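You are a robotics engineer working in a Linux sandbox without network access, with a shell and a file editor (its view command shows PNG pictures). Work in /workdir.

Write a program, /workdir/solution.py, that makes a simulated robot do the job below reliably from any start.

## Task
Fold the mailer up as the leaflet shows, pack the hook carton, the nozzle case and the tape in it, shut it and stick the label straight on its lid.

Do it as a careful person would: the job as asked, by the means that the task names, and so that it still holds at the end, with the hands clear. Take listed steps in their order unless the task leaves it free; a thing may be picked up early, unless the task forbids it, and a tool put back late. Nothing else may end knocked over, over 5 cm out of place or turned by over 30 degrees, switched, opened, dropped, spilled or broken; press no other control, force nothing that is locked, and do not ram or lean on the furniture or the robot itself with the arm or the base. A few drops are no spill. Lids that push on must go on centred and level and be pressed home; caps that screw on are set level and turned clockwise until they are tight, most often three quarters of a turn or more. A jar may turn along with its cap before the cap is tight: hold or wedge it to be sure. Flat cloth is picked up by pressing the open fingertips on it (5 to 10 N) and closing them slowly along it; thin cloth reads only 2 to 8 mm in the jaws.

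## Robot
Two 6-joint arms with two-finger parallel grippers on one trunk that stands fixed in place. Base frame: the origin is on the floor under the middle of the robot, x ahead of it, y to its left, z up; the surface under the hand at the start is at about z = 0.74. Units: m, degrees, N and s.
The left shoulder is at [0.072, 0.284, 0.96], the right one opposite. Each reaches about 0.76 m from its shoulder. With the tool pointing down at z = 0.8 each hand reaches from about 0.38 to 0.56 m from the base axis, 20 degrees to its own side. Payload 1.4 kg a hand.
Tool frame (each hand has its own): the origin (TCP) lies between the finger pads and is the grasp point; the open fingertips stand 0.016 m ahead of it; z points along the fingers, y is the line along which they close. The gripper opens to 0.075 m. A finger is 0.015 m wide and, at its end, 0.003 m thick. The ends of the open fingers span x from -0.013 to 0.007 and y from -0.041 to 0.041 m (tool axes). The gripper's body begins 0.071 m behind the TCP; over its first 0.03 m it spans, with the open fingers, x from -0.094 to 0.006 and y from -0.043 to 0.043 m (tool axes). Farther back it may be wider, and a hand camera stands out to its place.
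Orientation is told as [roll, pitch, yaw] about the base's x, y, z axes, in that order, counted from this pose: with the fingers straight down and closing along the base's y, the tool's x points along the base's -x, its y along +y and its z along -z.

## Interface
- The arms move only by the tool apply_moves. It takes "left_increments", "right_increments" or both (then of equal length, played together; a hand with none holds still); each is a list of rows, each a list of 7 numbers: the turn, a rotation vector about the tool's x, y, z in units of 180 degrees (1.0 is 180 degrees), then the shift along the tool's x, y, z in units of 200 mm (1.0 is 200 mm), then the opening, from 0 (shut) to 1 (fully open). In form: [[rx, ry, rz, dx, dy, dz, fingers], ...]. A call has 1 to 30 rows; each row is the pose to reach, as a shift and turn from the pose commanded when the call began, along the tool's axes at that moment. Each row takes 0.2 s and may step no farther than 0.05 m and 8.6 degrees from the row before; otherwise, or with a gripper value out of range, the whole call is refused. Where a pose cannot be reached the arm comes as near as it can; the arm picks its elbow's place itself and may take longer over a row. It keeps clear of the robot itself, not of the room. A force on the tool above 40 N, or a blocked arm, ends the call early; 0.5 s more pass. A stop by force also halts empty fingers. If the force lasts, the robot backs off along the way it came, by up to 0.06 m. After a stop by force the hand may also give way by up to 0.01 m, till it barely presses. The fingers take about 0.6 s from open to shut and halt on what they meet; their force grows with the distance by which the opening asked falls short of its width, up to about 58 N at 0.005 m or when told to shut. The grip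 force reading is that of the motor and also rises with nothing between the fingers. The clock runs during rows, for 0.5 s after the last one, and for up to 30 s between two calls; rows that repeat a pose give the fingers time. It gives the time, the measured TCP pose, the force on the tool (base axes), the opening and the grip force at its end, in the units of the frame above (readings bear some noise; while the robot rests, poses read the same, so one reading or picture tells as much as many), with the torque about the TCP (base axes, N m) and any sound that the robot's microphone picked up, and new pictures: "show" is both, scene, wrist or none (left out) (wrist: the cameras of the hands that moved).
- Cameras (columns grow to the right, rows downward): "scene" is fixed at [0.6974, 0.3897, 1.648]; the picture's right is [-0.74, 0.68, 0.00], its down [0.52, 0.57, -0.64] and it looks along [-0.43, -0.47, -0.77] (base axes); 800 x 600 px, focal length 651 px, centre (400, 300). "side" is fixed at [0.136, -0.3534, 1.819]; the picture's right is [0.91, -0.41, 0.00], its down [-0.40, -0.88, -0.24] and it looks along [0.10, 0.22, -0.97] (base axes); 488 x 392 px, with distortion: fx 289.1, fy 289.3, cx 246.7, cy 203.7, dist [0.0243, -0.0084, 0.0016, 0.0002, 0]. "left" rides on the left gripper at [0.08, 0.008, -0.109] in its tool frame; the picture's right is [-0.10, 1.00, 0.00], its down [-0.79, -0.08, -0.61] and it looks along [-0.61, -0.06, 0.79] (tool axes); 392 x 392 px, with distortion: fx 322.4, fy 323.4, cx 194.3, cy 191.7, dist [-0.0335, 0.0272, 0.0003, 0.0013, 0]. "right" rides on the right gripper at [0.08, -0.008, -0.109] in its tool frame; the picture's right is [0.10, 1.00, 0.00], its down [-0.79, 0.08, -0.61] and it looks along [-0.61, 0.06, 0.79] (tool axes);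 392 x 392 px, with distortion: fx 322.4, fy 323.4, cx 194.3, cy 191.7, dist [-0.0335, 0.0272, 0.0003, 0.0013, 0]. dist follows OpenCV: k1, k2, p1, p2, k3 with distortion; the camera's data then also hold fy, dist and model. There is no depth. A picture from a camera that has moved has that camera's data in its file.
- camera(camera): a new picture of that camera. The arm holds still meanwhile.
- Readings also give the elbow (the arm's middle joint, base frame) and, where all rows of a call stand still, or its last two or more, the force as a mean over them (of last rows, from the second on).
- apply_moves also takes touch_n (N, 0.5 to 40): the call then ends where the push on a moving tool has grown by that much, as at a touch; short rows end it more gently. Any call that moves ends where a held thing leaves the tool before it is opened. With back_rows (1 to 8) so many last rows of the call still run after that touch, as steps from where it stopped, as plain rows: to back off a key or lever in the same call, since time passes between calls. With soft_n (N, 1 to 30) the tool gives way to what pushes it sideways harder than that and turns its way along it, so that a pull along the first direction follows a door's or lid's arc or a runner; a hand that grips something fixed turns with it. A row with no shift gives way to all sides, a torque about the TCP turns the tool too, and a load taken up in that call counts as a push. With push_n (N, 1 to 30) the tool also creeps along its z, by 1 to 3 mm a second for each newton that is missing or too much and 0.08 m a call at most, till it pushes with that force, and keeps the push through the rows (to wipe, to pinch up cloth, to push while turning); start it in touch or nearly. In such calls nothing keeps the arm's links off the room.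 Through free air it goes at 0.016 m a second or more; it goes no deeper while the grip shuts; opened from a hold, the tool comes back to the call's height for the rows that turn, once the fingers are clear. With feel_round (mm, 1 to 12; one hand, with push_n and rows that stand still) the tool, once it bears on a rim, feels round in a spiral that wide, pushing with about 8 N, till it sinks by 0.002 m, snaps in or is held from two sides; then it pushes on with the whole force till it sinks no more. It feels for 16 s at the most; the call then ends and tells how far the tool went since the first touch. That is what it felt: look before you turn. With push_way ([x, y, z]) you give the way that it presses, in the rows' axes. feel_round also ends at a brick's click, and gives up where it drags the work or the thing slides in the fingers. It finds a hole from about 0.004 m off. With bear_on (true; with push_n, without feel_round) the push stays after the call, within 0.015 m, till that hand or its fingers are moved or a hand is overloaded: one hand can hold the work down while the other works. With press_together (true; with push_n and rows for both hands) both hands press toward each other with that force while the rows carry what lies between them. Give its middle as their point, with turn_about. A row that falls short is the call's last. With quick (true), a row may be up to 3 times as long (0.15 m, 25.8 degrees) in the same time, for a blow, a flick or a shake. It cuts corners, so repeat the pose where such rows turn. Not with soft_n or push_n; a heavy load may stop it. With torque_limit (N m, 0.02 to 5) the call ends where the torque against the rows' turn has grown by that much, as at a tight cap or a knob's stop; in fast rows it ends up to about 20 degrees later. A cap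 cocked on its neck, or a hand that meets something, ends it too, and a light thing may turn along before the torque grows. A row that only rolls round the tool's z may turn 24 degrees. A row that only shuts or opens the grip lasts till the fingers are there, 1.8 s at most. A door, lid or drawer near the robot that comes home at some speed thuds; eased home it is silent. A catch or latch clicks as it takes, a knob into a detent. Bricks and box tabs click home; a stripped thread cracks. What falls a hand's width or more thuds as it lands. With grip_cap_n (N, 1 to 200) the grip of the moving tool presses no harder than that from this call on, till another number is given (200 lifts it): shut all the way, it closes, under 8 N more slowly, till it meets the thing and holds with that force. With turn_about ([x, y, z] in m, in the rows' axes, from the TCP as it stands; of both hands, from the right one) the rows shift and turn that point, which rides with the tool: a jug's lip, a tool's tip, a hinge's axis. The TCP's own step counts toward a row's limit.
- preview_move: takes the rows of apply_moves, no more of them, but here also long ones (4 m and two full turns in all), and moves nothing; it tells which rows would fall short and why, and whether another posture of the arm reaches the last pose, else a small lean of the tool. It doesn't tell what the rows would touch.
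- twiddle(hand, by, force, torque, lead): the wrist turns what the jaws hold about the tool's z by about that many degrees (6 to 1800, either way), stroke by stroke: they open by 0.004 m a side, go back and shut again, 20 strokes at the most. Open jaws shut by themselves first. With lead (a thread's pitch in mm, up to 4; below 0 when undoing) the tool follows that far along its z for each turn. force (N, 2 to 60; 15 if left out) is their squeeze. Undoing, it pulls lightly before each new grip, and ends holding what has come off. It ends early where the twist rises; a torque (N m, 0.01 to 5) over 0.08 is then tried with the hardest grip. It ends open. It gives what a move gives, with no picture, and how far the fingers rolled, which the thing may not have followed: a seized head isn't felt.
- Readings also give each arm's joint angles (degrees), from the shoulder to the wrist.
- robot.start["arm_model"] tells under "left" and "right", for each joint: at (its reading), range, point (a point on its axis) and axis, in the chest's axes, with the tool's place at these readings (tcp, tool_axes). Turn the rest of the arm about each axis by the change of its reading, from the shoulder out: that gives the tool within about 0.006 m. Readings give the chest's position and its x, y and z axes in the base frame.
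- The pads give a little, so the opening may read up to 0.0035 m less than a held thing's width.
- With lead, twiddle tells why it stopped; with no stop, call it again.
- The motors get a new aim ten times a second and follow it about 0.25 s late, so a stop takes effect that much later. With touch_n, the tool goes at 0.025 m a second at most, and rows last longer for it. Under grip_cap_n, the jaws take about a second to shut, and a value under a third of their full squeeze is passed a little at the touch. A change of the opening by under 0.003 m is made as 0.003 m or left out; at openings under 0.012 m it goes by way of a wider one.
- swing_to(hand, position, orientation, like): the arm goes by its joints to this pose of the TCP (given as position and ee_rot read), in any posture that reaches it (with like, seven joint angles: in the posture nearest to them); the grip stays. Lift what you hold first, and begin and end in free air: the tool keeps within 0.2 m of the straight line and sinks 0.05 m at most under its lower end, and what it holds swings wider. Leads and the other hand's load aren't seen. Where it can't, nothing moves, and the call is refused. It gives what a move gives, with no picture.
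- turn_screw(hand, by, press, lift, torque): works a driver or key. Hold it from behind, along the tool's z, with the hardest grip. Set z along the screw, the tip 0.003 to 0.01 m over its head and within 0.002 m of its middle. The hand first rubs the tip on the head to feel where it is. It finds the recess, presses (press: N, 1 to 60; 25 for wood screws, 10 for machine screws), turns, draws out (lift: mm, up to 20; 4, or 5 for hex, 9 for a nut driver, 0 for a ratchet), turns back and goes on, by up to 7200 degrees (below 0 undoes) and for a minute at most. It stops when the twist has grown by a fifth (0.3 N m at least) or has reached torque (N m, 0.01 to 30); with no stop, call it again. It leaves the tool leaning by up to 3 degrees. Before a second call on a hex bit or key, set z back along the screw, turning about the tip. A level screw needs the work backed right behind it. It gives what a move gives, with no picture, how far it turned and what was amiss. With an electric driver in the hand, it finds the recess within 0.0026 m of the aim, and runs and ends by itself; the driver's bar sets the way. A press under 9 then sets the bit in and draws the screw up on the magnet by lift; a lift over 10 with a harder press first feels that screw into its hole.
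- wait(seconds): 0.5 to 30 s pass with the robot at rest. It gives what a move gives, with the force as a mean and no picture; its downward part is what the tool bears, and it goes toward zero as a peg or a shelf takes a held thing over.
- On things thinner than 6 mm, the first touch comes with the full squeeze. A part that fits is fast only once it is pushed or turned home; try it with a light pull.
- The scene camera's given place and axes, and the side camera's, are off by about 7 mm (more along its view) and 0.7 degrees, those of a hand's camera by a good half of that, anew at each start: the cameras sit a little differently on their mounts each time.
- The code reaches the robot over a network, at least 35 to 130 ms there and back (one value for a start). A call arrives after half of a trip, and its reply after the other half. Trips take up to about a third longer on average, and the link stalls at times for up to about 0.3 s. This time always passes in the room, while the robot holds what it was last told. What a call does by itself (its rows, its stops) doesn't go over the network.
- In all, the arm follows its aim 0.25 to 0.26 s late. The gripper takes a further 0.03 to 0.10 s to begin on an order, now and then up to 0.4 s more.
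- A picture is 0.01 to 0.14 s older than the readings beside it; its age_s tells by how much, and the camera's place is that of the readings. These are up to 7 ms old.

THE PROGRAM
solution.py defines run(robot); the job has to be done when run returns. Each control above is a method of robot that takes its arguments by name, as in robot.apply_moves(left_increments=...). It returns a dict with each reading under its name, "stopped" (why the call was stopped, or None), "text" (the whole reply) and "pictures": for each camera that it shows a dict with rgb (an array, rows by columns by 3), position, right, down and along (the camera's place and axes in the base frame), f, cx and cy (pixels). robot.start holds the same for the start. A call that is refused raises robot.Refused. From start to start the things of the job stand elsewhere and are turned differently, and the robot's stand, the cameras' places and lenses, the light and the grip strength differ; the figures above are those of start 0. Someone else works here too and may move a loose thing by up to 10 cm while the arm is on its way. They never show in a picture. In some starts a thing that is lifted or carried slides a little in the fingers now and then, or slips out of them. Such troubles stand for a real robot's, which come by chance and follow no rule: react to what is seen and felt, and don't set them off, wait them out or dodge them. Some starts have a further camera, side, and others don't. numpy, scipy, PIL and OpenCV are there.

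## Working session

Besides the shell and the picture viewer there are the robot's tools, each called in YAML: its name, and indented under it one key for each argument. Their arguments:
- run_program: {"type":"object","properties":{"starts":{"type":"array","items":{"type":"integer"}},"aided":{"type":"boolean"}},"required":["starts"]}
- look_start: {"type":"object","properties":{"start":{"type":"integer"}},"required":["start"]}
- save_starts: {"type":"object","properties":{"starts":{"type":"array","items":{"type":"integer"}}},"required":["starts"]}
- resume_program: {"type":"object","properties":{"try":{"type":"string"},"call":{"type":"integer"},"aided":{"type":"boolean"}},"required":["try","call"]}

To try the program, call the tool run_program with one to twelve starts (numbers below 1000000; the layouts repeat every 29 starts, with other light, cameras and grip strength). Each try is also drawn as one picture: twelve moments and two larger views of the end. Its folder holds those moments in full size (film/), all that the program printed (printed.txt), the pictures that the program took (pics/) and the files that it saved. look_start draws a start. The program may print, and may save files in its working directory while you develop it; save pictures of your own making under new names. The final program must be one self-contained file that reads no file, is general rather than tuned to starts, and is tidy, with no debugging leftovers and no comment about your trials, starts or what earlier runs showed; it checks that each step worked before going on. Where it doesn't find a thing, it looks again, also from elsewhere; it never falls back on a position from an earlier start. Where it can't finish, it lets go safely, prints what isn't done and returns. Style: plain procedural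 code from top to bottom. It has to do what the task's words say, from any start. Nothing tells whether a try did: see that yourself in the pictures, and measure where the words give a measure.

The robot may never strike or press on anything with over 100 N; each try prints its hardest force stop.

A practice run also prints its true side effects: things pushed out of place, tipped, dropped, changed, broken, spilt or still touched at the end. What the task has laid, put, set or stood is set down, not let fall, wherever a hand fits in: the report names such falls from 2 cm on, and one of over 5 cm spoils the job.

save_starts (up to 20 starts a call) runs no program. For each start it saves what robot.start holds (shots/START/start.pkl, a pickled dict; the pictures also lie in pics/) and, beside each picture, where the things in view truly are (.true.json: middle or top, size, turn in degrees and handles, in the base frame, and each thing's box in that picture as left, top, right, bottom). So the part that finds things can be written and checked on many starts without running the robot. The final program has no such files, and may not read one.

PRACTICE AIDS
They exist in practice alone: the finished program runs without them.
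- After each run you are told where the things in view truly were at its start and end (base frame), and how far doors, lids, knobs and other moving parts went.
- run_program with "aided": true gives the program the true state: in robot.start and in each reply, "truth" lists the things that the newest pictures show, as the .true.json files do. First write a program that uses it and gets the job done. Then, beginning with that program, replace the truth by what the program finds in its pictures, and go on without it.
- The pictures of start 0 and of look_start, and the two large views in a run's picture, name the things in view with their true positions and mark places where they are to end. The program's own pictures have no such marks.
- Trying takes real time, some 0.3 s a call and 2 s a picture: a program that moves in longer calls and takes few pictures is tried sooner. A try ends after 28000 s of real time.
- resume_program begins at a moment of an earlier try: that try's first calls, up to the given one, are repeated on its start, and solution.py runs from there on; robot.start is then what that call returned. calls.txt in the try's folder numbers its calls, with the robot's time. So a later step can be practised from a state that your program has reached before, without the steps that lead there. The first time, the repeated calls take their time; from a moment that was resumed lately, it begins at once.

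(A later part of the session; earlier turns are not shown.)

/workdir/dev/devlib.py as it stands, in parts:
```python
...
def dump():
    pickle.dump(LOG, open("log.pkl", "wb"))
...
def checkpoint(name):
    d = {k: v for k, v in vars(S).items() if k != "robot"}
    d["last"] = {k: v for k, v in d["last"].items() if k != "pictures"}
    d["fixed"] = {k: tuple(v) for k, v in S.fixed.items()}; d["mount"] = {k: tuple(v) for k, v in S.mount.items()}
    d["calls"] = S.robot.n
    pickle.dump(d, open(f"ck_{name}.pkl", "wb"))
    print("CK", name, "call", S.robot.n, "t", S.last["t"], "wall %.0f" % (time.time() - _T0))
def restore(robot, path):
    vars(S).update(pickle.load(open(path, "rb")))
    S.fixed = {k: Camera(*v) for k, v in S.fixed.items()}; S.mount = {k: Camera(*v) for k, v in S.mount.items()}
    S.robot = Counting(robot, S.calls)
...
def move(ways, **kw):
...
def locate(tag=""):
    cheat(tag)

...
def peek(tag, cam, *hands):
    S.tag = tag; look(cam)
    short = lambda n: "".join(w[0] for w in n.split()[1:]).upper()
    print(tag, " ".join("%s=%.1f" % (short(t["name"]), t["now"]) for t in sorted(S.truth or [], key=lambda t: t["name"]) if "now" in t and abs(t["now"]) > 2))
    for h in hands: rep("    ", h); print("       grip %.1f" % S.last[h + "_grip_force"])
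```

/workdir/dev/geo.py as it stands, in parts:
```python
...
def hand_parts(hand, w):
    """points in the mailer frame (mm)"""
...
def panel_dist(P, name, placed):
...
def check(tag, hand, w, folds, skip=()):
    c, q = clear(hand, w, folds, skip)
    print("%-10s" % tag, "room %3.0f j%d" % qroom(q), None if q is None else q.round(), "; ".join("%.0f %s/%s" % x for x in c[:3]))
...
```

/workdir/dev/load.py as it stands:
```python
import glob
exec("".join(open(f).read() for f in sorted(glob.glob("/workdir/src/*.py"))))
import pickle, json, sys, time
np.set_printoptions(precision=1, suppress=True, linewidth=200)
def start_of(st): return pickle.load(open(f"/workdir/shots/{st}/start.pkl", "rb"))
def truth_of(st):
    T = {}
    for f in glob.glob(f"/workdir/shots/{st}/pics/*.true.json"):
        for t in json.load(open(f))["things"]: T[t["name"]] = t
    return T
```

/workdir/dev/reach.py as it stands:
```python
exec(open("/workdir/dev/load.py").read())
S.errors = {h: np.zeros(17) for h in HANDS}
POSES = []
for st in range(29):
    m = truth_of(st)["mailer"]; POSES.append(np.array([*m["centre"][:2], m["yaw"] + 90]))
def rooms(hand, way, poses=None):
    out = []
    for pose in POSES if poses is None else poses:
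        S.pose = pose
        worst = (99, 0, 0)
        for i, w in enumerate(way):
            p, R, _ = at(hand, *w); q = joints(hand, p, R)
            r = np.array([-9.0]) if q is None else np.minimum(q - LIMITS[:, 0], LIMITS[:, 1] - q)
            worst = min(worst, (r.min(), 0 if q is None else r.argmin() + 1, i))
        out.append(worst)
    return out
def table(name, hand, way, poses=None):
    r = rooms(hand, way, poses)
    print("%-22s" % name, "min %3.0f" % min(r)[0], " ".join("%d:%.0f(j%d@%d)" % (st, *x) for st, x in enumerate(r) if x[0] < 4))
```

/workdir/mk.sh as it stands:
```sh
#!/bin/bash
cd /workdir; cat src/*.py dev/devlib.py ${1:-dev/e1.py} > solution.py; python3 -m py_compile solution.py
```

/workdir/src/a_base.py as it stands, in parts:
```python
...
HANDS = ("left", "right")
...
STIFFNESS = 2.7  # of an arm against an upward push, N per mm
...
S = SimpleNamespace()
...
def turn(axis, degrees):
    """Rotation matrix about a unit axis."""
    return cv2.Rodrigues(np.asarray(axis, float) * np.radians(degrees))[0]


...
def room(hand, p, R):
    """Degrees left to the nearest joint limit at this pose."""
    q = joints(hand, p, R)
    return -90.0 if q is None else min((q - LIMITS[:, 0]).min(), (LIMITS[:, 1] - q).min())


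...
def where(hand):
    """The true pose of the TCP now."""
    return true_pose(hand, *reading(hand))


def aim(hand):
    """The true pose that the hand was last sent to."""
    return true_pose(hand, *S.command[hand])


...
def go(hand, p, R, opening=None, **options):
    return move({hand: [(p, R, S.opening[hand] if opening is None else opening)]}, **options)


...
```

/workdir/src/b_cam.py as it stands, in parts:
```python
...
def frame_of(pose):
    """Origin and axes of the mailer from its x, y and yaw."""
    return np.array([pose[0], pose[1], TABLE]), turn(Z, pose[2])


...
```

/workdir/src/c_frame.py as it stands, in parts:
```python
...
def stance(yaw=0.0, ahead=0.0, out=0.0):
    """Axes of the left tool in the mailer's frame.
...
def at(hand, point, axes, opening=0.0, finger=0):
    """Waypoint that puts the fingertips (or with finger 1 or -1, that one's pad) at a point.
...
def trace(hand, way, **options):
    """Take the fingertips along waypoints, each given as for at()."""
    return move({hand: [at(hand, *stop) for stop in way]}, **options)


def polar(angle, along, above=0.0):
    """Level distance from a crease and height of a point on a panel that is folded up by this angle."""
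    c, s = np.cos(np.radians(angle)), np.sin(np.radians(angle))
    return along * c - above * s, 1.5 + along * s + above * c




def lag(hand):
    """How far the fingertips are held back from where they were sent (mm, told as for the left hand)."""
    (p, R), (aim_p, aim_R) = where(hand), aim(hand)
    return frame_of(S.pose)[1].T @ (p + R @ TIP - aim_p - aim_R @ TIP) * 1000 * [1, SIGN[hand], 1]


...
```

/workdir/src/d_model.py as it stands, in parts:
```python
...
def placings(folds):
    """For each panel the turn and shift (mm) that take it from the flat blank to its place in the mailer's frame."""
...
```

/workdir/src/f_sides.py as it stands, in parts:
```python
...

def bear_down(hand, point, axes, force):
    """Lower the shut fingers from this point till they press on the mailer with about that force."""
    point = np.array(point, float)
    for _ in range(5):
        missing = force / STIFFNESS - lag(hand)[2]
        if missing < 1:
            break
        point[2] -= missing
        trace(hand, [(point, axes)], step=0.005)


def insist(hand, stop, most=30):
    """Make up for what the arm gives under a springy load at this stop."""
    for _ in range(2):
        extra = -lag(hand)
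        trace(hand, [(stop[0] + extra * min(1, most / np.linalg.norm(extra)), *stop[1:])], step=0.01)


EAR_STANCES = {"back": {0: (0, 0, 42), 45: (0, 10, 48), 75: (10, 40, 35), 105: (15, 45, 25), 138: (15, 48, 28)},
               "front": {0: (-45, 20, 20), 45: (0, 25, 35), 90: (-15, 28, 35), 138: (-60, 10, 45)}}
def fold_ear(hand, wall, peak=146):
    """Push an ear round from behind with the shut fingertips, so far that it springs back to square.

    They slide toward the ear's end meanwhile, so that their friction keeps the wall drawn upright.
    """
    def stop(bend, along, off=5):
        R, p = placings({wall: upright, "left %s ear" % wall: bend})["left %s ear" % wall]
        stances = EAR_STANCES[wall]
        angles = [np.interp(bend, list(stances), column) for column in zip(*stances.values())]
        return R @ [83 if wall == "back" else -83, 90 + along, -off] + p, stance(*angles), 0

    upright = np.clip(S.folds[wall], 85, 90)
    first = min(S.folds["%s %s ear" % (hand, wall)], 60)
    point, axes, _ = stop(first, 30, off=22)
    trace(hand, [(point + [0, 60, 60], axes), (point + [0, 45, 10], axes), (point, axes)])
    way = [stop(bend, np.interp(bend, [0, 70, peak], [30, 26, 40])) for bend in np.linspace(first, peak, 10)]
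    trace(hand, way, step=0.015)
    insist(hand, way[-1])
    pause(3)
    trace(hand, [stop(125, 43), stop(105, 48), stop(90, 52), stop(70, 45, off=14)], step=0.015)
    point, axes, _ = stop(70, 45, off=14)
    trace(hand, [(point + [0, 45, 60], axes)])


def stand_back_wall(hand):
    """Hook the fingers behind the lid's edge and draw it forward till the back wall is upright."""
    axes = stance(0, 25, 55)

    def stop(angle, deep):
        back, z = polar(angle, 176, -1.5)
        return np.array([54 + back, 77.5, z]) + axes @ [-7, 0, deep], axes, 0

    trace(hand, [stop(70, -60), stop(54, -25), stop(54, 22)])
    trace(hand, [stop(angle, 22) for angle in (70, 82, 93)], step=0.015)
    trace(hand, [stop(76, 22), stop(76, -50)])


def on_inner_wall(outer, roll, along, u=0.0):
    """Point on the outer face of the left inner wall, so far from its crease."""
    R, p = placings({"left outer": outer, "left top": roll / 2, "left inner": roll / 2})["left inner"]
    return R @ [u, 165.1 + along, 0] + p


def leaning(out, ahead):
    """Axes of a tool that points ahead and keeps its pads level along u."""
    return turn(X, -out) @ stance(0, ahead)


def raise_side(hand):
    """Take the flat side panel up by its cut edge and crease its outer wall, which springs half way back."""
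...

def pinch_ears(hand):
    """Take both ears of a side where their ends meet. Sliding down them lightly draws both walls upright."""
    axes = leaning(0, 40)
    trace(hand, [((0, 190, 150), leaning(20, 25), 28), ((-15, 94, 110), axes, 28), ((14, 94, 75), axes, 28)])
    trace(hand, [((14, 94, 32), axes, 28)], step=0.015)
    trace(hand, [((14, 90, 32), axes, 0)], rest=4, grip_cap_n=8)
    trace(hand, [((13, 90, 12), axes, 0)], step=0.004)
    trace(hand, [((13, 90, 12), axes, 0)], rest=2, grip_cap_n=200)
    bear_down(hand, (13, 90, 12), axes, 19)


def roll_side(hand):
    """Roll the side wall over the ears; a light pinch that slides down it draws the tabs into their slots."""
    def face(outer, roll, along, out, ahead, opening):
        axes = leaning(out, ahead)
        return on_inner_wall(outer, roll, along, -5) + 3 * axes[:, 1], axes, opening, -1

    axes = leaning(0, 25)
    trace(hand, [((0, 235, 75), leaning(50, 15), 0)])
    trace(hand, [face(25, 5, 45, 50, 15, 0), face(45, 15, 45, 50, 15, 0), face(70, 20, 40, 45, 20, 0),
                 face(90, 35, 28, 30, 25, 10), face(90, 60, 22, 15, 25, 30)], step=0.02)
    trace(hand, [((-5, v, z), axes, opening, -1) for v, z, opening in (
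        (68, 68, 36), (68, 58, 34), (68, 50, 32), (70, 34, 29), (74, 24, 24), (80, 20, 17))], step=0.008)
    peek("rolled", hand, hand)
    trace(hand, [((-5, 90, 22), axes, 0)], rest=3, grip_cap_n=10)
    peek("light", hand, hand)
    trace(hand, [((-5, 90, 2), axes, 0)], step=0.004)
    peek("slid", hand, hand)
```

```bash
cd /workdir && python3 - <<'EOF'
s = open("src/f_sides.py").read()
a = s.index("def bear_down"); b = s.index("def insist")
s = s[:a] + '''def bear_down(hand, force):
    """Lower the hand till it presses on the mailer with about that force."""
    for _ in range(5):
        missing = force / STIFFNESS - lag(hand)[2]
        if missing < 1:
            break
        p, R = aim(hand)
        go(hand, p - Z * missing / 1000, R, step=0.005)


def let_go(hand, opening, back):
    """Take the load off, open the jaws so wide and draw them back so far (mm)."""
    p, R = where(hand)
    go(hand, p, R)
    go(hand, p, R, opening / 1000, rest=2, grip_cap_n=200)
    go(hand, p - R[:, 2] * back / 1000, R)


def turned(hand, point, axis, angle):
    """Waypoint that turns the hand about a line of the mailer's frame."""
    origin, frame = frame_of(S.pose)
    centre, spin, (p, R) = origin + frame @ point / 1000, turn(frame @ axis, angle), aim(hand)
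    return centre + spin @ (p - centre), spin @ R, S.opening[hand]


def tilt_front_wall(hand, angle):
    move({hand: [turned(hand, [-54, 0, 1.5], Y, angle - S.folds["front"])]}, swing=3)
    S.folds["front"] = angle


def shift_mailer(hand, pose):
    """Slide the mailer, which this hand holds, to a new pose."""
    p, R = where(hand)
    go(hand, p, R)
    spin = turn(Z, pose[2] - S.pose[2])
    go(hand, frame_of(pose)[0] + spin @ (p - frame_of(S.pose)[0]), spin @ R, step=0.015, swing=4)
    S.pose = np.array(pose, float)
    go(hand, *where(hand))


def take_front_wall(hand):
    angle = S.folds["front"]
    ahead, z = polar(angle, 46.5)
    point, axes = np.array([-54 - ahead, 60, z]), stance(-90, 90 - angle, 26)
    trace(hand, [(point - 60 * axes[:, 2] + [0, 0, 50], axes, 45), (point - 50 * axes[:, 2], axes, 45)])
    trace(hand, [(point, axes, 45)], step=0.02)
    trace(hand, [(point, axes, 0)], rest=3)


''' + s[b:]
s = s.replace('''    upright = np.clip(S.folds[wall], 85, 90)
''', '''    upright = S.folds[wall] if wall == "front" else (S.folds[wall] + 85) / 2
''')
a = s.index("def stand_back_wall"); b = s.index("def on_inner_wall")
s = s[:a] + s[b:]
a = s.index("def pinch_ears"); b = s.index("def roll_side")
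s = s[:a] + '''def pinch_ears(hand):
    """Take both ears of a side where their ends meet. Sliding down an ear lightly draws its wall upright."""
    def slide(start, end):
        trace(hand, [((start[0], 94, start[1]), axes, 28)], step=0.015)
        trace(hand, [((start[0], 90, start[1]), axes, 0)], rest=4, grip_cap_n=8)
        peek("light", hand, hand)
        trace(hand, [((end[0], 90, end[1]), axes, 0)], step=0.004)
        peek("slid", hand, hand)

    axes = leaning(0, 40)
    trace(hand, [((0, 190, 170), leaning(20, 25), 28), ((-5, 94, 120), axes, 28), ((25, 94, 80), axes, 28)])
    if S.folds["back"] < 77:
        slide((36, 42), (22, 10))
        trace(hand, [((20, 92, 22), axes, 28)], rest=2, grip_cap_n=200)
        peek("stood", hand, hand)
    slide((14, 32), (13, 12))
    trace(hand, [((13, 90, 12), axes, 0)], rest=2, grip_cap_n=200)
    bear_down(hand, 19)


''' + s[b:]
s += '''

def prepare_side(hand):
    trace(hand, [((60, 200, 130), stance(0, 0, 30), 0)])
    fold_ear(hand, "back")
    locate("back ear")
    fold_ear(hand, "front")
    locate("front ear")
    raise_side(hand)
    locate("raised")
'''
open("src/f_sides.py", "w").write(s)
EOF
cat > dev/e2.py <<'EOF'
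def run(robot):
    restore(robot, "/workdir/runs/053_start28/ck_a.pkl")
    tilt_front_wall("left", 82); locate("tilted")
    raise_side("right"); locate("raised")
    shift_mailer("left", (0.39, -0.02, 0)); locate("shifted"); checkpoint("a")
    take_front_wall("right"); let_go("left", 45, 70); bear_down("right", 19); locate("swapped"); checkpoint("b")
    prepare_side("left"); checkpoint("c")
    tilt_front_wall("right", 90); locate("tilted")
    pinch_ears("left"); let_go("right", 45, 70); locate("pinched"); checkpoint("d")
    dump()
EOF
./mk.sh dev/e2.py
```

```text
(no output)
```

resume_program:
  try: "053_start28"
  call: 120
  aided: true

```text
start 28: the program ran to its end; ended at 278 s after 76 calls; force stops 0; side effects: order box left front ear is still touched; order box left back ear is still touched; picture: runs/071_start28/film.png
truly, at the start (base frame, m): mailer middle [0.33, 0.002, 0.741], turned -86.0 degrees; hook carton middle [0.574, -0.285, 0.752], turned -83.0 degrees; mailer inside top [0.334, 0.002, 0.743], turned -86.0 degrees; nozzle case middle [0.494, -0.289, 0.752], turned -93.0 degrees; tape middle [0.414, -0.293, 0.752], turned 93.0 degrees; label middle [0.349, 0.374, 0.815], turned -88.0 degrees; mailer left outer wall middle [0.321, 0.127, 0.741], turned to -0.0 degrees (shut 90.0, open 0.0); mailer left wall top middle [0.319, 0.163, 0.741], turned to 0.0 degrees (shut 90.0, open 0.0); mailer left back ear middle [0.407, 0.121, 0.741], turned to 0.0 degrees (shut 90.0, open 0.0); mailer left front ear middle [0.237, 0.109, 0.741], turned to -0.0 degrees (shut 90.0, open 0.0); mailer left inner wall middle [0.316, 0.198, 0.741], turned to 0.0 degrees (shut 90.0, open 0.0); mailer back wall middle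 [0.416, 0.007, 0.741], turned to -0.0 degrees (shut 90.0, open 0.0); mailer front wall middle [0.244, -0.004, 0.741], turned to 0.0 degrees (shut 90.0, open 0.0); mailer left lid wing middle [0.494, 0.119, 0.741], turned to 0.0 degrees (shut 90.0, open 0.0); mailer lid middle [0.501, 0.013, 0.741], turned to -0.0 degrees (shut 90.0, open 0.0); mailer right outer wall middle [0.338, -0.124, 0.741], turned to -0.0 degrees (shut 90.0, open 0.0)
truly, at the end (base frame, m): mailer middle [0.423, -0.01, 0.742], turned -92.0 degrees; hook carton middle [0.574, -0.285, 0.752], turned -83.0 degrees; mailer inside top [0.427, -0.01, 0.743], turned -92.0 degrees; nozzle case middle [0.494, -0.289, 0.752], turned -93.0 degrees; tape middle [0.414, -0.293, 0.752], turned 93.0 degrees; label middle [0.349, 0.374, 0.815], turned -88.0 degrees; mailer left front ear middle [0.395, 0.08, 0.773], turned to 91.6 degrees (shut 90.0, open 0.0); mailer left outer wall middle [0.426, 0.109, 0.762], turned to 38.0 degrees (shut 90.0, open 0.0); mailer left back ear middle [0.46, 0.078, 0.775], turned to 91.5 degrees (shut 90.0, open 0.0); mailer left wall top middle [0.427, 0.137, 0.784], turned to 13.6 degrees (shut 90.0, open 0.0); mailer left inner wall middle [0.427, 0.158, 0.812], turned to 1.8 degrees (shut 90.0, open 0.0); mailer right front ear middle [0.39, -0.101, 0.773], turned to 84.8 degrees (shut 90.0, open 0.0); mailer front wall middle [0.369, -0.009, 0.774], turned to 89.8 degrees (shut 90.0, open 0.0); mailer right inner wall middle [0.418, -0.181, 0.81], turned to 3.2 degrees (shut 90.0, open 0.0); mailer back wall middle [0.481, -0.012, 0.774], turned to 82.4 degrees (shut 90.0, open 0.0); mailer left lid wing middle [0.478, 0.087, 0.86], turned to 46.0 degrees (shut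 90.0, open 0.0)
truly, parts that move: mailer left outer wall turns from 90 (shut) to 0 (open) degrees: -0 at the start, -0 to 91.2 on the way, 38 at the end; mailer left wall top turns from 90 (shut) to 0 (open) degrees: 0 at the start, 0 to 24.5 on the way, 13.6 at the end; mailer left back ear turns from 90 (shut) to 0 (open) degrees: 0 at the start, 0 to 135.5 on the way, 91.5 at the end; mailer left front ear turns from 90 (shut) to 0 (open) degrees: -0 at the start, -0 to 150.5 on the way, 91.6 at the end; mailer left inner wall turns from 90 (shut) to 0 (open) degrees: 0 at the start, 0 to 13.8 on the way, 1.8 at the end; mailer back wall turns from 90 (shut) to 0 (open) degrees: -0 at the start, -0 to 142.2 on the way, 82.4 at the end; mailer front wall turns from 90 (shut) to 0 (open) degrees: 0 at the start, -0.3 to 114.2 on the way, 89.8 at the end; mailer left lid wing turns from 90 (shut) to 0 (open) degrees: 0 at the start, 0 to 89.7 on the way, 46 at the end
tilted t182 moved [0. 0.] 0 tilt 0 RFE=80 back=69? RBE=78 RW=-16? front=82
edge r tip [  -0.3 -186.4   55.1] lag [ -0.3 -12.3  -3.3] rot [-3.4 -0.3  0.4] F [ 0.  -2.2 -1.7] op 55.5 
raised t196 moved [-0.1 -1. ] 0 tilt 0 RFE=80 RO=42 RT=7 RI=3 back=69 RBE=78? RW=-16? front=82
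shifted t199 moved [6.3 8.9] 1 tilt 0 RFE=80 RO=40 RT=7 RI=3 back=69 RBE=78 RW=-16 front=81
CK a call 136 t 199.1 wall 358
swapped t211 moved [ 1. -0.] 0 tilt 0 RFE=80 RO=42 RT=7 RI=3 back=69 RBE=78 RW=-16? front=80
CK b call 146 t 211.0 wall 392
back ear t228 moved [ 6.  -2.1] -3 tilt 0 RFE=80 RO=38 RT=7 RI=3? back=75 RBE=78 RW=-16? front=81 LBE=78 LW=50
front ear t244 moved [7.9 4.2] 0 tilt 0 LFE=87 RFE=80 RO=38 RT=7 RI=3 back=75? RBE=78 RW=-16? front=78 LBE=78? LW=50?
edge l tip [ -0.2 186.2  55. ] lag [-0.2 12.2 -3.9] rot [ 3.6  0.1 -0.2] F [-0.9  4.   1.1] op 55.5 
raised t257 moved [0. 0.] 1 tilt 0 LFE=87? LO=42 LT=14 RFE=80 RO=38 RT=7 RI=3 back=68 RBE=78 RW=-16? front=78 LBE=78? LW=50?
CK c call 173 t 257.3 wall 514
tilted t259 moved [-2.  3.] 1 tilt 0 LFE=87? LO=42 LT=14 RFE=84 RO=38 RT=7 RI=3 back=68 RBE=78 RW=-16? front=89 LBE=78? LW=50?
light FW=89.3 LBE=90.1 LFE=86.9 LLW=54.9 LOW=42.2 LWT=13.8 RFE=84.1 ROW=37.9 RWT=6.9
     l tip [35.4 91.6 41.4] lag [-0.6  1.6 -0.6] rot [0.3 0.3 0.1] F [-4.1  3.7  1.9] op 2.7 
       grip 23.4
slid BW=65.8 FW=89.1 LBE=93.0 LFE=86.8 LLW=54.9 LOW=42.1 LWT=13.8 RFE=83.9 ROW=37.9
     l tip [43.6 89.5 32.3] lag [21.6 -0.5 22.3] rot [ 0.6 -6.3  1.6] F [-10.    4.1  25.1] op 2.7 
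       grip 23.5
stood FW=89.3 LBE=77.5 LFE=86.8 LOW=38.0 LWT=13.6 RBE=77.8 RFE=84.1 ROW=37.9 RWT=6.9
     l tip [21.5 93.3 21.8] lag [ 1.5  1.3 -0.2] rot [ 0.4 -0.7 -0.2] F [ 1.7 -1.2 -1.9] op 27.6 
       grip 0.0
light FW=89.3 LBE=89.8 LFE=89.3 LOW=38.0 LWT=13.6 RBE=77.8 RFE=84.1 ROW=37.9 RWT=6.9
     l tip [14.9 90.7 32.2] lag [0.9 0.7 0.2] rot [ 0.2 -0.1  0.1] F [ 0.9 -1.7 -0.5] op 2.7 
       grip 2.0
slid FW=89.6 LBE=91.3 LFE=91.4 LOW=38.0 LWT=13.6 RBE=77.8 RFE=84.5 ROW=37.9 RWT=6.9
     l tip [13.7 90.4 15.5] lag [0.7 0.4 3.5] rot [ 0.2 -0.3  0.2] F [-5.1  0.9 12.2] op 3.0 
       grip 11.3
pinched t278 moved [ 6. -3.] -2 tilt 0 LFE=92 LO=38 LT=14 RFE=85 RO=38? RT=7 RI=3 back=82 RBE=78? RW=-16? front=90 LBE=92 LW=46
CK d call 196 t 277.6 wall 587
```

```bash
cd /workdir && cat > dev/t2.py <<'EOF'
exec(open("/workdir/dev/geo.py").read())
S.pose = np.array([0.39, -0.02, 0.0])
def stop(wall, upright, bend, along, off=5):
    R, p = placings({wall: upright, "left %s ear" % wall: bend})["left %s ear" % wall]
    stances = EAR_STANCES[wall]
    angles = [np.interp(bend, list(stances), column) for column in zip(*stances.values())]
    return R @ [83 if wall == "back" else -83, 90 + along, -off] + p, stance(*angles), 0
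for back in (69, 77, 85):
    print("back", back)
    point, axes, _ = stop("back", 77, 0, 30, 22)
    f = {"back": back, "front": 82}
    for w in [((60, 200, 130), stance(0, 0, 30), 0), (point + [0, 60, 60], axes, 0), (point + [0, 45, 10], axes, 0), (point, axes, 0)]:
        check("appr", "left", w, f, ("back ear",))
    for bend in np.linspace(0, 146, 10):
        check("%.0f" % bend, "left", stop("back", 77, bend, np.interp(bend, [0, 70, 146], [30, 26, 40])), dict(f, **{"left back ear": bend}), ("back ear",))
EOF
python3 dev/t2.py
```

```text
back 69
appr       room  28 j4 [ 4. 39. 79. 60. 60.  4.] 68 finger/left wing; 126 finger/left inner; 131 finger/left top
appr       room  36 j4 [ 2. 50. 76. 52. 48.  3.] 44 finger/left wing; 80 house/left wing; 84 finger/left inner
appr       room  46 j4 [ 4. 55. 79. 42. 48.  6.] 37 finger/left outer; 39 finger/left top; 39 finger/left inner
appr       room  47 j5 [10. 56. 80. 36. 49. 13.] 8 house/left wing; 23 finger/left wing; 29 finger/left outer
0          room  47 j5 [10. 52. 86. 32. 49. 13.] 8 house/left wing; 21 finger/left wing; 24 finger/left outer
16         room  45 j5 [10. 49. 94. 24. 47. 13.] 12 house/left wing; 22 finger/left wing; 25 finger/left outer
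32         room  44 j5 [ 10.  46. 101.  16.  46.  14.] 12 house/left wing; 19 finger/left wing; 26 finger/left outer
49         room  45 j5 [ 11.  41. 110.   5.  47.  16.] 11 house/left wing; 13 finger/left wing; 25 finger/back
65         room  48 j3 [ 15.  33. 127. -18.  59.  22.] 25 finger/back; 26 finger/left wing; 26 house/left wing
81         room  38 j3 [ 21.  29. 137. -35.  72.  27.] 27 finger/left outer; 28 finger/back; 29 finger/base
97         room  36 j3 [ 25.  28. 139. -37.  81.  32.] 28 finger/left outer; 28 finger/base; 30 finger/back
114        room  35 j3 [ 28.  28. 140. -39.  86.  34.] 29 finger/base; 30 finger/left outer; 32 finger/back
130        room  35 j3 [ 30.  30. 140. -42.  86.  35.] 28 finger/base; 31 finger/back; 35 house/left front ear
146        room  37 j3 [ 31.  31. 138. -43.  86.  35.] 26 finger/back; 27 finger/base; 30 cam/left front ear
back 77
appr       room  28 j4 [ 4. 39. 79. 60. 60.  4.] 61 finger/left wing; 126 finger/left inner; 131 finger/left top
appr       room  36 j4 [ 2. 50. 76. 52. 48.  3.] 46 finger/left wing; 78 house/left wing; 84 finger/left inner
appr       room  46 j4 [ 4. 55. 79. 42. 48.  6.] 37 finger/left outer; 39 finger/left top; 39 finger/left inner
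appr       room  47 j5 [10. 56. 80. 36. 49. 13.] 8 house/left wing; 26 finger/left wing; 29 finger/left outer
0          room  47 j5 [10. 52. 86. 32. 49. 13.] 8 house/left wing; 24 finger/left outer; 24 finger/left wing
16         room  45 j5 [10. 49. 94. 24. 47. 13.] 11 house/left wing; 25 finger/left outer; 25 finger/left wing
32         room  44 j5 [ 10.  46. 101.  16.  46.  14.] 12 house/left wing; 23 finger/left wing; 25 finger/back
49         room  45 j5 [ 11.  41. 110.   5.  47.  16.] 9 house/left wing; 16 finger/left wing; 23 finger/back
65         room  48 j3 [ 15.  33. 127. -18.  59.  22.] 12 finger/left wing; 14 house/left wing; 22 finger/back
81         room  38 j3 [ 21.  29. 137. -35.  72.  27.] 24 finger/back; 27 finger/left outer; 28 finger/left wing
97         room  36 j3 [ 25.  28. 139. -37.  81.  32.] 26 finger/back; 28 finger/left outer; 28 finger/base
114        room  35 j3 [ 28.  28. 140. -39.  86.  34.] 27 finger/back; 29 finger/base; 30 finger/left outer
130        room  35 j3 [ 30.  30. 140. -42.  86.  35.] 26 finger/back; 28 finger/base; 34 finger/lid
146        room  37 j3 [ 31.  31. 138. -43.  86.  35.] 21 finger/back; 27 finger/base; 28 finger/lid
back 85
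appr       room  28 j4 [ 4. 39. 79. 60. 60.  4.] 59 finger/left wing; 126 finger/left inner; 131 finger/left top
appr       room  36 j4 [ 2. 50. 76. 52. 48.  3.] 49 finger/left wing; 77 house/left wing; 84 finger/left inner
appr       room  46 j4 [ 4. 55. 79. 42. 48.  6.] 37 finger/left outer; 39 finger/left top; 39 finger/left inner
appr       room  47 j5 [10. 56. 80. 36. 49. 13.] 14 house/left wing; 29 finger/left outer; 29 finger/left wing
0          room  47 j5 [10. 52. 86. 32. 49. 13.] 8 house/left wing; 24 finger/left outer; 25 finger/left wing
16         room  45 j5 [10. 49. 94. 24. 47. 13.] 12 house/left wing; 25 finger/left outer; 27 finger/left wing
32         room  44 j5 [ 10.  46. 101.  16.  46.  14.] 13 house/left wing; 25 finger/back; 25 finger/left wing
49         room  45 j5 [ 11.  41. 110.   5.  47.  16.] 9 house/left wing; 19 finger/left wing; 21 finger/back
65         room  48 j3 [ 15.  33. 127. -18.  59.  22.] 3 finger/left wing; 4 house/left wing; 18 finger/back
81         room  38 j3 [ 21.  29. 137. -35.  72.  27.] 15 house/left wing; 16 finger/left wing; 19 finger/back
97         room  36 j3 [ 25.  28. 139. -37.  81.  32.] 20 house/left wing; 21 finger/back; 23 finger/left wing
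114        room  35 j3 [ 28.  28. 140. -39.  86.  34.] 23 finger/back; 24 house/left wing; 26 finger/left wing
130        room  35 j3 [ 30.  30. 140. -42.  86.  35.] 21 finger/back; 22 house/left wing; 24 finger/left wing
146        room  37 j3 [ 31.  31. 138. -43.  86.  35.] 15 house/left wing; 17 finger/back; 19 finger/lid
```

```bash
cd /workdir && cat > dev/t2.py <<'EOF'
exec(open("/workdir/dev/geo.py").read())
import itertools
S.pose = np.array([0.39, -0.02, 0.0])
def stop(upright, bend, along, angles, high=83, off=5):
    R, p = placings({"back": upright, "left back ear": bend})["left back ear"]
    return R @ [high, 90 + along, -off] + p, stance(*angles), 0
def score(bend, along, high, angles):
    w = stop(77, bend, along, angles, high)
    S.pose = np.array([0.39, -0.02, 0.0])
    parts, q = hand_parts("left", w)
    if q is None: return -99, "reach"
    out = [(parts[k][:, 2].min() - 10, k + "/table") for k in ("house", "cam", "cyl")]
    P = np.vstack([parts[k] for k in ("finger", "house", "cyl", "cam")])
    for back in (68, 78, 88):
        pl = placings({"back": back, "front": 82, "left back ear": bend})
        for n in ("left wing", "lid", "left front ear", "front"): out.append((panel_dist(P, n, pl), n + str(back)))
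    pl = placings({"back": 77, "left back ear": bend})
    F = parts["finger"]; far = F[np.linalg.norm(F - w[0], axis=1) > 16]
    out.append((panel_dist(far, "left back ear", pl) * 8, "ear"))
    for pose in ((0.39, -0.15, 0), (0.39, 0.08, 0), (0.42, 0.13, 0)):
        S.pose = np.array(pose, float); p, R, _ = at("left", *w); out.append((room("left", p, R) * 3, "roomL"))
        S.pose = np.array(pose, float); p, R, _ = at("right", *w); out.append((room("right", p, R) * 3, "roomR"))
    return min(out)
for bend in (0, 20, 40, 60, 80, 100):
    res = []
    for yaw, ahead, out, high in itertools.product((-20, 0, 20, 40), (0, 15, 30, 45, 55), (35, 50, 60), (83, 95)):
        res.append((*score(bend, 34, high, (yaw, ahead, out)), yaw, ahead, out, high))
    print(bend, [("%.0f" % r[0], *r[1:]) for r in sorted(res, reverse=True)[:6]], flush=True)
EOF
time python3 dev/t2.py
```

```text
0 [('7', 'left wing78', -20, 30, 50, 95), ('6', 'left wing68', -20, 15, 50, 95), ('6', 'ear', 40, 0, 35, 95), ('6', 'ear', 20, 30, 35, 95), ('5', 'ear', 40, 45, 50, 95), ('5', 'ear', 0, 15, 50, 95)]
20 [('12', 'ear', 20, 0, 60, 95), ('12', 'ear', -20, 0, 60, 95), ('12', 'ear', 0, 0, 60, 95), ('10', 'left wing68', -20, 0, 50, 95), ('10', 'ear', 0, 0, 50, 95), ('8', 'ear', 40, 0, 50, 95)]
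40 [('31', 'left wing88', 20, 15, 60, 95), ('30', 'house/table', 0, 0, 60, 83), ('27', 'left wing68', 0, 0, 60, 95), ('24', 'ear', 40, 15, 50, 95), ('24', 'ear', 20, 15, 50, 95), ('24', 'ear', 40, 30, 60, 95)]
60 [('30', 'ear', 40, 30, 50, 83), ('28', 'left wing68', 0, 0, 60, 83), ('27', 'house/table', 40, 45, 60, 95), ('27', 'left wing88', 40, 30, 50, 95), ('27', 'house/table', 40, 30, 60, 95), ('27', 'left wing88', 20, 30, 50, 83)]
80 [('28', 'ear', 40, 55, 35, 83), ('28', 'house/table', 40, 45, 50, 83), ('27', 'left wing88', 40, 30, 50, 83), ('26', 'left wing88', 40, 45, 35, 83), ('25', 'left wing88', 20, 15, 60, 83), ('25', 'left wing88', 20, 30, 60, 83)]
100 [('27', 'left wing88', 40, 55, 35, 83), ('23', 'left wing88', 40, 45, 50, 83), ('22', 'left wing88', 40, 55, 35, 95), ('21', 'cam/table', 20, 55, 35, 95), ('21', 'left wing88', 40, 45, 35, 83), ('20', 'house/table', 40, 55, 50, 83)]
real	0m11.842s
user	0m11.962s
sys	0m0.068s
```

```bash
cd /workdir && cat > dev/t2.py <<'EOF'
exec(open("/workdir/dev/geo.py").read())
S.pose = np.array([0.39, -0.02, 0.0])
def stop(stances, upright, bend, along, off=5, high=85):
    R, p = placings({"back": upright, "left back ear": bend})["left back ear"]
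    angles = [np.interp(bend, list(stances), column) for column in zip(*stances.values())]
    return R @ [high, 90 + along, -off] + p, stance(*angles), 0
for stances in ({0: (0, 0, 56), 45: (0, 0, 58), 80: (20, 30, 52), 105: (25, 45, 35), 138: (15, 48, 28)},
                {0: (0, 0, 52), 45: (5, 5, 56), 80: (20, 32, 48), 105: (22, 48, 30), 138: (15, 48, 28)}):
  print(stances)
  for bend in np.linspace(0, 146, 10):
    w = stop(stances, 77, bend, np.interp(bend, [0, 70, 146], [32, 28, 40]))
    S.pose = np.array([0.39, -0.02, 0.0])
    parts, q = hand_parts("left", w); P = np.vstack(list(parts.values()))
    F = parts["finger"]; far = F[np.linalg.norm(F - w[0], axis=1) > 18]
    rs = []
    for pose in ((0.39, -0.15, 0), (0.39, 0.08, 0), (0.42, 0.13, 0)):
        S.pose = np.array(pose, float)
        rs += [room(h, *at(h, *w)[:2]) for h in HANDS]
    print("%3.0f" % bend, "wing", [round(panel_dist(P, "left wing", placings({"back": b}))) for b in (68, 78, 88)], "front ear %.0f" % panel_dist(P, "left front ear", placings({"front": 82})),
      "ear %.0f" % panel_dist(far, "left back ear", placings({"back": 77, "left back ear": bend})), "low", {k: round(parts[k][:, 2].min()) for k in ("house", "cam", "cyl", "arm")}, "v under 85: %.0f" % P[P[:, 2] < 85][:, 1].max(), "room %.0f" % min(rs))
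EOF
time python3 dev/t2.py
```

```text
{0: (0, 0, 56), 45: (0, 0, 58), 80: (20, 30, 52), 105: (25, 45, 35), 138: (15, 48, 28)}
  0 wing [32, 32, 32] front ear 95 ear 0 low {'house': 43, 'cam': 79, 'cyl': 72, 'arm': 92} v under 85: 252 room 17
 16 wing [33, 33, 33] front ear 93 ear 0 low {'house': 44, 'cam': 80, 'cyl': 72, 'arm': 92} v under 85: 252 room 18
 32 wing [31, 31, 31] front ear 89 ear 3 low {'house': 45, 'cam': 80, 'cyl': 73, 'arm': 91} v under 85: 250 room 20
 49 wing [27, 27, 27] front ear 82 ear 7 low {'house': 46, 'cam': 80, 'cyl': 75, 'arm': 93} v under 85: 246 room 26
 65 wing [24, 23, 21] front ear 64 ear 9 low {'house': 49, 'cam': 73, 'cyl': 84, 'arm': 97} v under 85: 238 room 32
 81 wing [31, 20, 18] front ear 48 ear 11 low {'house': 49, 'cam': 62, 'cyl': 88, 'arm': 97} v under 85: 233 room 31
 97 wing [41, 25, 9] front ear 44 ear 12 low {'house': 57, 'cam': 56, 'cyl': 101, 'arm': 110} v under 85: 203 room 36
114 wing [45, 33, 14] front ear 40 ear 12 low {'house': 60, 'cam': 47, 'cyl': 107, 'arm': 115} v under 85: 180 room 29
130 wing [43, 32, 13] front ear 37 ear 10 low {'house': 63, 'cam': 41, 'cyl': 111, 'arm': 119} v under 85: 163 room 27
146 wing [38, 27, 8] front ear 32 ear 9 low {'house': 64, 'cam': 38, 'cyl': 112, 'arm': 120} v under 85: 151 room 27
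{0: (0, 0, 52), 45: (5, 5, 56), 80: (20, 32, 48), 105: (22, 48, 30), 138: (15, 48, 28)}
  0 wing [26, 26, 26] front ear 94 ear 0 low {'house': 50, 'cam': 86, 'cyl': 80, 'arm': 102} v under 85: 242 room 21
 16 wing [29, 28, 28] front ear 90 ear 0 low {'house': 49, 'cam': 85, 'cyl': 79, 'arm': 100} v under 85: 244 room 24
 32 wing [29, 28, 28] front ear 85 ear 2 low {'house': 49, 'cam': 84, 'cyl': 78, 'arm': 97} v under 85: 243 room 27
 49 wing [27, 26, 25] front ear 77 ear 5 low {'house': 49, 'cam': 81, 'cyl': 80, 'arm': 97} v under 85: 241 room 32
 65 wing [24, 21, 18] front ear 60 ear 7 low {'house': 53, 'cam': 74, 'cyl': 89, 'arm': 103} v under 85: 237 room 34
 81 wing [32, 19, 14] front ear 46 ear 10 low {'house': 53, 'cam': 62, 'cyl': 94, 'arm': 104} v under 85: 223 room 34
 97 wing [43, 31, 14] front ear 45 ear 11 low {'house': 60, 'cam': 51, 'cyl': 107, 'arm': 116} v under 85: 195 room 32
114 wing [46, 35, 19] front ear 36 ear 11 low {'house': 62, 'cam': 42, 'cyl': 110, 'arm': 118} v under 85: 175 room 26
130 wing [44, 33, 15] front ear 36 ear 10 low {'house': 64, 'cam': 39, 'cyl': 112, 'arm': 120} v under 85: 162 room 27
146 wing [38, 27, 8] front ear 32 ear 9 low {'house': 64, 'cam': 38, 'cyl': 112, 'arm': 120} v under 85: 151 room 27
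real	0m0.581s
user	0m0.665s
sys	0m0.075s
```

```bash
cd /workdir && python3 - <<'EOF'
s = open("src/f_sides.py").read()
s = s.replace('''"back": {0: (0, 0, 42), 45: (0, 10, 48), 75: (10, 40, 35), 105: (15, 45, 25), 138: (15, 48, 28)},''',
              '''"back": {0: (0, 0, 52), 45: (5, 5, 56), 80: (20, 32, 48), 105: (22, 48, 30), 138: (15, 48, 28)},''')
s = s.replace('''R @ [83 if wall == "back" else -83, 90 + along, -off]''', '''R @ [85 if wall == "back" else -83, 90 + along, -off]''')
s = s.replace('''[(point + [0, 60, 60], axes), (point + [0, 45, 10], axes), (point, axes)]''', '''[(point + [0, 40, 70], axes), (point + [0, 35, 5], axes), (point, axes)]''')
s = s.replace("[30, 26, 40]", "[32, 28, 40]")
s = s.replace("rest=4, grip_cap_n=8", "rest=6, grip_cap_n=8")
s = s.replace('''        peek("slid", hand, hand)

    axes = leaning(0, 40)''', '''        insist(hand, ((end[0], 90, end[1] + 3), axes, 0), 10)
        peek("slid", hand, hand)

    axes = leaning(0, 40)''')
open("src/f_sides.py", "w").write(s)
EOF
cat > dev/e2.py <<'EOF'
def run(robot):
    restore(robot, "/workdir/runs/071_start28/ck_b.pkl")
    prepare_side("left"); checkpoint("c")
    tilt_front_wall("right", 90); locate("tilted")
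    pinch_ears("left"); let_go("right", 45, 70); locate("pinched"); checkpoint("d")
    roll_side("right"); locate("rolled"); checkpoint("e")
    dump()
EOF
./mk.sh dev/e2.py
```

```text
(no output)
```

resume_program:
  try: "071_start28"
  call: 146
  aided: true

```text
start 28: the program ran to its end; ended at 299 s after 65 calls; force stops 0; side effects: order box left front ear is still touched; order box left back ear is still touched; order box right side is still touched; order box right inner is still touched; order box front is still touched; order box lid is still touched; picture: runs/072_start28/film.png
truly, at the start (base frame, m): mailer middle [0.33, 0.002, 0.741], turned -86.0 degrees; hook carton middle [0.574, -0.285, 0.752], turned -83.0 degrees; mailer inside top [0.334, 0.002, 0.743], turned -86.0 degrees; nozzle case middle [0.494, -0.289, 0.752], turned -93.0 degrees; tape middle [0.414, -0.293, 0.752], turned 93.0 degrees; label middle [0.349, 0.374, 0.815], turned -88.0 degrees; mailer left outer wall middle [0.321, 0.127, 0.741], turned to -0.0 degrees (shut 90.0, open 0.0); mailer left wall top middle [0.319, 0.163, 0.741], turned to 0.0 degrees (shut 90.0, open 0.0); mailer left back ear middle [0.407, 0.121, 0.741], turned to 0.0 degrees (shut 90.0, open 0.0); mailer left front ear middle [0.237, 0.109, 0.741], turned to -0.0 degrees (shut 90.0, open 0.0); mailer left inner wall middle [0.316, 0.198, 0.741], turned to 0.0 degrees (shut 90.0, open 0.0); mailer back wall middle [0.416, 0.007, 0.741], turned to -0.0 degrees (shut 90.0, open 0.0); mailer front wall middle [0.244, -0.004, 0.741], turned to 0.0 degrees (shut 90.0, open 0.0); mailer left lid wing middle [0.494, 0.119, 0.741], turned to 0.0 degrees (shut 90.0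, open 0.0); mailer lid middle [0.501, 0.013, 0.741], turned to -0.0 degrees (shut 90.0, open 0.0); mailer right outer wall middle [0.338, -0.124, 0.741], turned to -0.0 degrees (shut 90.0, open 0.0)
truly, at the end (base frame, m): mailer middle [0.422, -0.013, 0.741], turned -92.0 degrees; hook carton middle [0.574, -0.285, 0.752], turned -83.0 degrees; nozzle case middle [0.494, -0.289, 0.752], turned -93.0 degrees; tape middle [0.414, -0.293, 0.752], turned 93.0 degrees; label middle [0.349, 0.374, 0.815], turned -88.0 degrees; mailer right inner wall middle [0.418, -0.091, 0.776], turned to 75.0 degrees (shut 90.0, open 0.0); mailer right outer wall middle [0.418, -0.106, 0.774], turned to 89.1 degrees (shut 90.0, open 0.0); mailer left front ear middle [0.396, 0.078, 0.772], turned to 92.6 degrees (shut 90.0, open 0.0); mailer right front ear middle [0.388, -0.101, 0.772], turned to 89.4 degrees (shut 90.0, open 0.0); mailer left outer wall middle [0.427, 0.107, 0.761], turned to 36.5 degrees (shut 90.0, open 0.0); mailer right back ear middle [0.448, -0.104, 0.773], turned to 89.4 degrees (shut 90.0, open 0.0); mailer left back ear middle [0.456, 0.075, 0.773], turned to 92.2 degrees (shut 90.0, open 0.0); mailer right wall top middle [0.418, -0.103, 0.807], turned to 89.4 degrees (shut 90.0, open 0.0); mailer left wall top middle [0.428, 0.135, 0.783], turned to 13.4 degrees (shut 90.0, open 0.0); mailer left inner wall middle [0.429, 0.157, 0.81], turned to 1.3 degrees (shut 90.0, open 0.0); mailer front wall middle [0.368, -0.01, 0.774], turned to 90.5 degrees (shut 90.0, open 0.0)
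truly, parts that move: mailer left outer wall turns from 90 (shut) to 0 (open) degrees: -0 at the start, -0 to 90.7 on the way, 36.5 at the end; mailer left wall top turns from 90 (shut) to 0 (open) degrees: 0 at the start, 0 to 26.6 on the way, 13.4 at the end; mailer left back ear turns from 90 (shut) to 0 (open) degrees: 0 at the start, 0 to 142 on the way, 92.2 at the end; mailer left front ear turns from 90 (shut) to 0 (open) degrees: -0 at the start, -0 to 150.8 on the way, 92.6 at the end; mailer left inner wall turns from 90 (shut) to 0 (open) degrees: 0 at the start, 0 to 13.9 on the way, 1.3 at the end; mailer back wall turns from 90 (shut) to 0 (open) degrees: -0 at the start, -0 to 89.8 on the way, 89.8 at the end; mailer front wall turns from 90 (shut) to 0 (open) degrees: 0 at the start, 0 to 90.5 on the way, 90.5 at the end; mailer left lid wing turns from 90 (shut) to 0 (open) degrees: 0 at the start, 0 to 0.1 on the way, 0.1 at the end
back ear t229 moved [1. 1.] 0 tilt 0 RFE=80 RO=38 RT=7 RI=3? back=66 RBE=78 RW=-16? front=81 LBE=82
front ear t246 moved [ 7.  -0.2] -3 tilt 0 LFE=87 RFE=80 RO=38 RT=7 RI=3 back=66? RBE=78 RW=-16? front=80 LBE=82?
edge l tip [ -0.1 186.4  55.1] lag [-0.1 12.3 -3.7] rot [ 3.6 -0.3 -0.1] F [-4.8  3.8  1.4] op 55.5 
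raised t259 moved [-0.  1.] 1 tilt 0 LFE=87? LO=42 LT=14 RFE=80 RO=38 RT=7 RI=3 back=66 RBE=78 RW=-16? front=80 LBE=82?
CK c call 173 t 258.9 wall 226
tilted t260 moved [-1.  1.] 1 tilt 0 LFE=87? LO=42 LT=14 RFE=84 RO=38 RT=7 RI=3 back=66 RBE=78 RW=-16? front=89 LBE=82?
light FW=89.2 LBE=90.4 LFE=87.4 LOW=42.2 LWT=13.6 RFE=83.9 ROW=37.6 RWT=6.9
     l tip [35.8 91.7 42.2] lag [-0.2  1.7  0.2] rot [0.2 0.1 0.2] F [0.1 0.9 0.4] op 2.4 
       grip 24.0
slid BW=67.5 FW=88.7 LBE=94.0 LFE=87.4 LOW=42.1 LWT=13.6 RFE=83.2 ROW=37.6
     l tip [43.1 90.  32.5] lag [28.4  0.2 26.4] rot [ 0.6 -7.7  2.3] F [-9.7  3.5 26.4] op 2.4 
       grip 24.1
stood FW=88.8 LBE=81.8 LFE=87.4 LOW=36.5 LWT=13.5 RBE=77.8 RFE=83.4 ROW=37.6 RWT=6.9
     l tip [20.6 93.6 20.6] lag [ 0.6  1.6 -1.4] rot [0.5 0.  0. ] F [ 0.9  0.2 -1.3] op 27.6 
       grip 0.0
light FW=88.8 LBE=90.9 LFE=90.8 LOW=36.5 LWT=13.5 RBE=77.8 RFE=83.4 ROW=37.6 RWT=6.9
     l tip [14.6 91.6 32.6] lag [0.6 1.6 0.6] rot [ 0.2 -0.1  0. ] F [0.6 0.3 0. ] op 2.7 
       grip 9.3
slid FW=88.8 LBE=91.9 LFE=91.8 LOW=36.5 LWT=13.5 RBE=83.4 RFE=83.4 ROW=37.1 RWT=6.9
     l tip [10.9 91.7 13.5] lag [-7.3  5.4 -3.7] rot [ 1.1  1.8 -0.1] F [-3.1  3.2  1. ] op 3.0 
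       grip 5.2
pinched t285 moved [ 9.  -3.1] -2 tilt 0 LFE=93 LO=36 LT=13 RFE=84 RO=38? RT=7? RI=3 back=90 RBE=78? RW=-16? front=90 LBE=92
CK d call 201 t 285.3 wall 301
rolled FW=90.5 LBE=92.2 LFE=92.6 LOW=36.5 LWT=13.4 RBE=90.0 RFE=90.0 RIW=73.3 ROW=90.4 RWT=89.4
     r tip [ -0.7 -84.7  28.6] lag [4.3 3.8 8.6] rot [ 0.9 -1.1 -0.3] F [-4.4 -4.  16.6] op 20.1 
       grip 31.6
light FW=90.5 LBE=92.2 LFE=92.6 LOW=36.5 LWT=13.4 RBE=89.5 RFE=89.5 RIW=73.5 ROW=90.0 RWT=89.7
     r tip [ -0.1 -85.3  29. ] lag [4.9 4.7 7. ] rot [ 0.9 -1.  -0.4] F [-2.6 -0.1 13.6] op 20.4 
       grip 12.5
slid FW=90.5 LBE=92.2 LFE=92.6 LOW=36.5 LWT=13.4 RBE=89.4 RFE=89.4 RIW=74.8 ROW=89.1 RWT=89.6
     r tip [  3.7 -83.9  13. ] lag [ 8.7  6.1 11. ] rot [ 1.3 -2.2 -0.5] F [-6.7 -2.  20.2] op 24.3 
       grip 12.5
rolled t298 moved [ 1. -1.] 0 tilt 0 LFE=93 LO=36 LT=13 RFE=89 RO=89 RT=89 RI=75 back=90? RBE=89 RW=-16? front=90 LBE=92
CK e call 211 t 298.4 wall 333
```

```bash
cd /workdir && python3 dev/show.py 072; python3 dev/show.py 072 "[8,9,10,11,12,13]" 450 3
```

```text
[(0, 'back ear', 'scene'), (1, 'back ear', 'side'), (2, 'front ear', 'scene'), (3, 'front ear', 'side'), (4, 'raised', 'scene'), (5, 'raised', 'side'), (6, 'tilted', 'scene'), (7, 'tilted', 'side'), (8, 'light', 'left'), (9, 'slid', 'left'), (10, 'stood', 'left'), (11, 'light', 'left'), (12, 'slid', 'left'), (13, 'pinched', 'scene'), (14, 'pinched', 'side'), (15, 'rolled', 'right'), (16, 'light', 'right'), (17, 'slid', 'right'), (18, 'rolled', 'scene'), (19, 'rolled', 'side')]
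```

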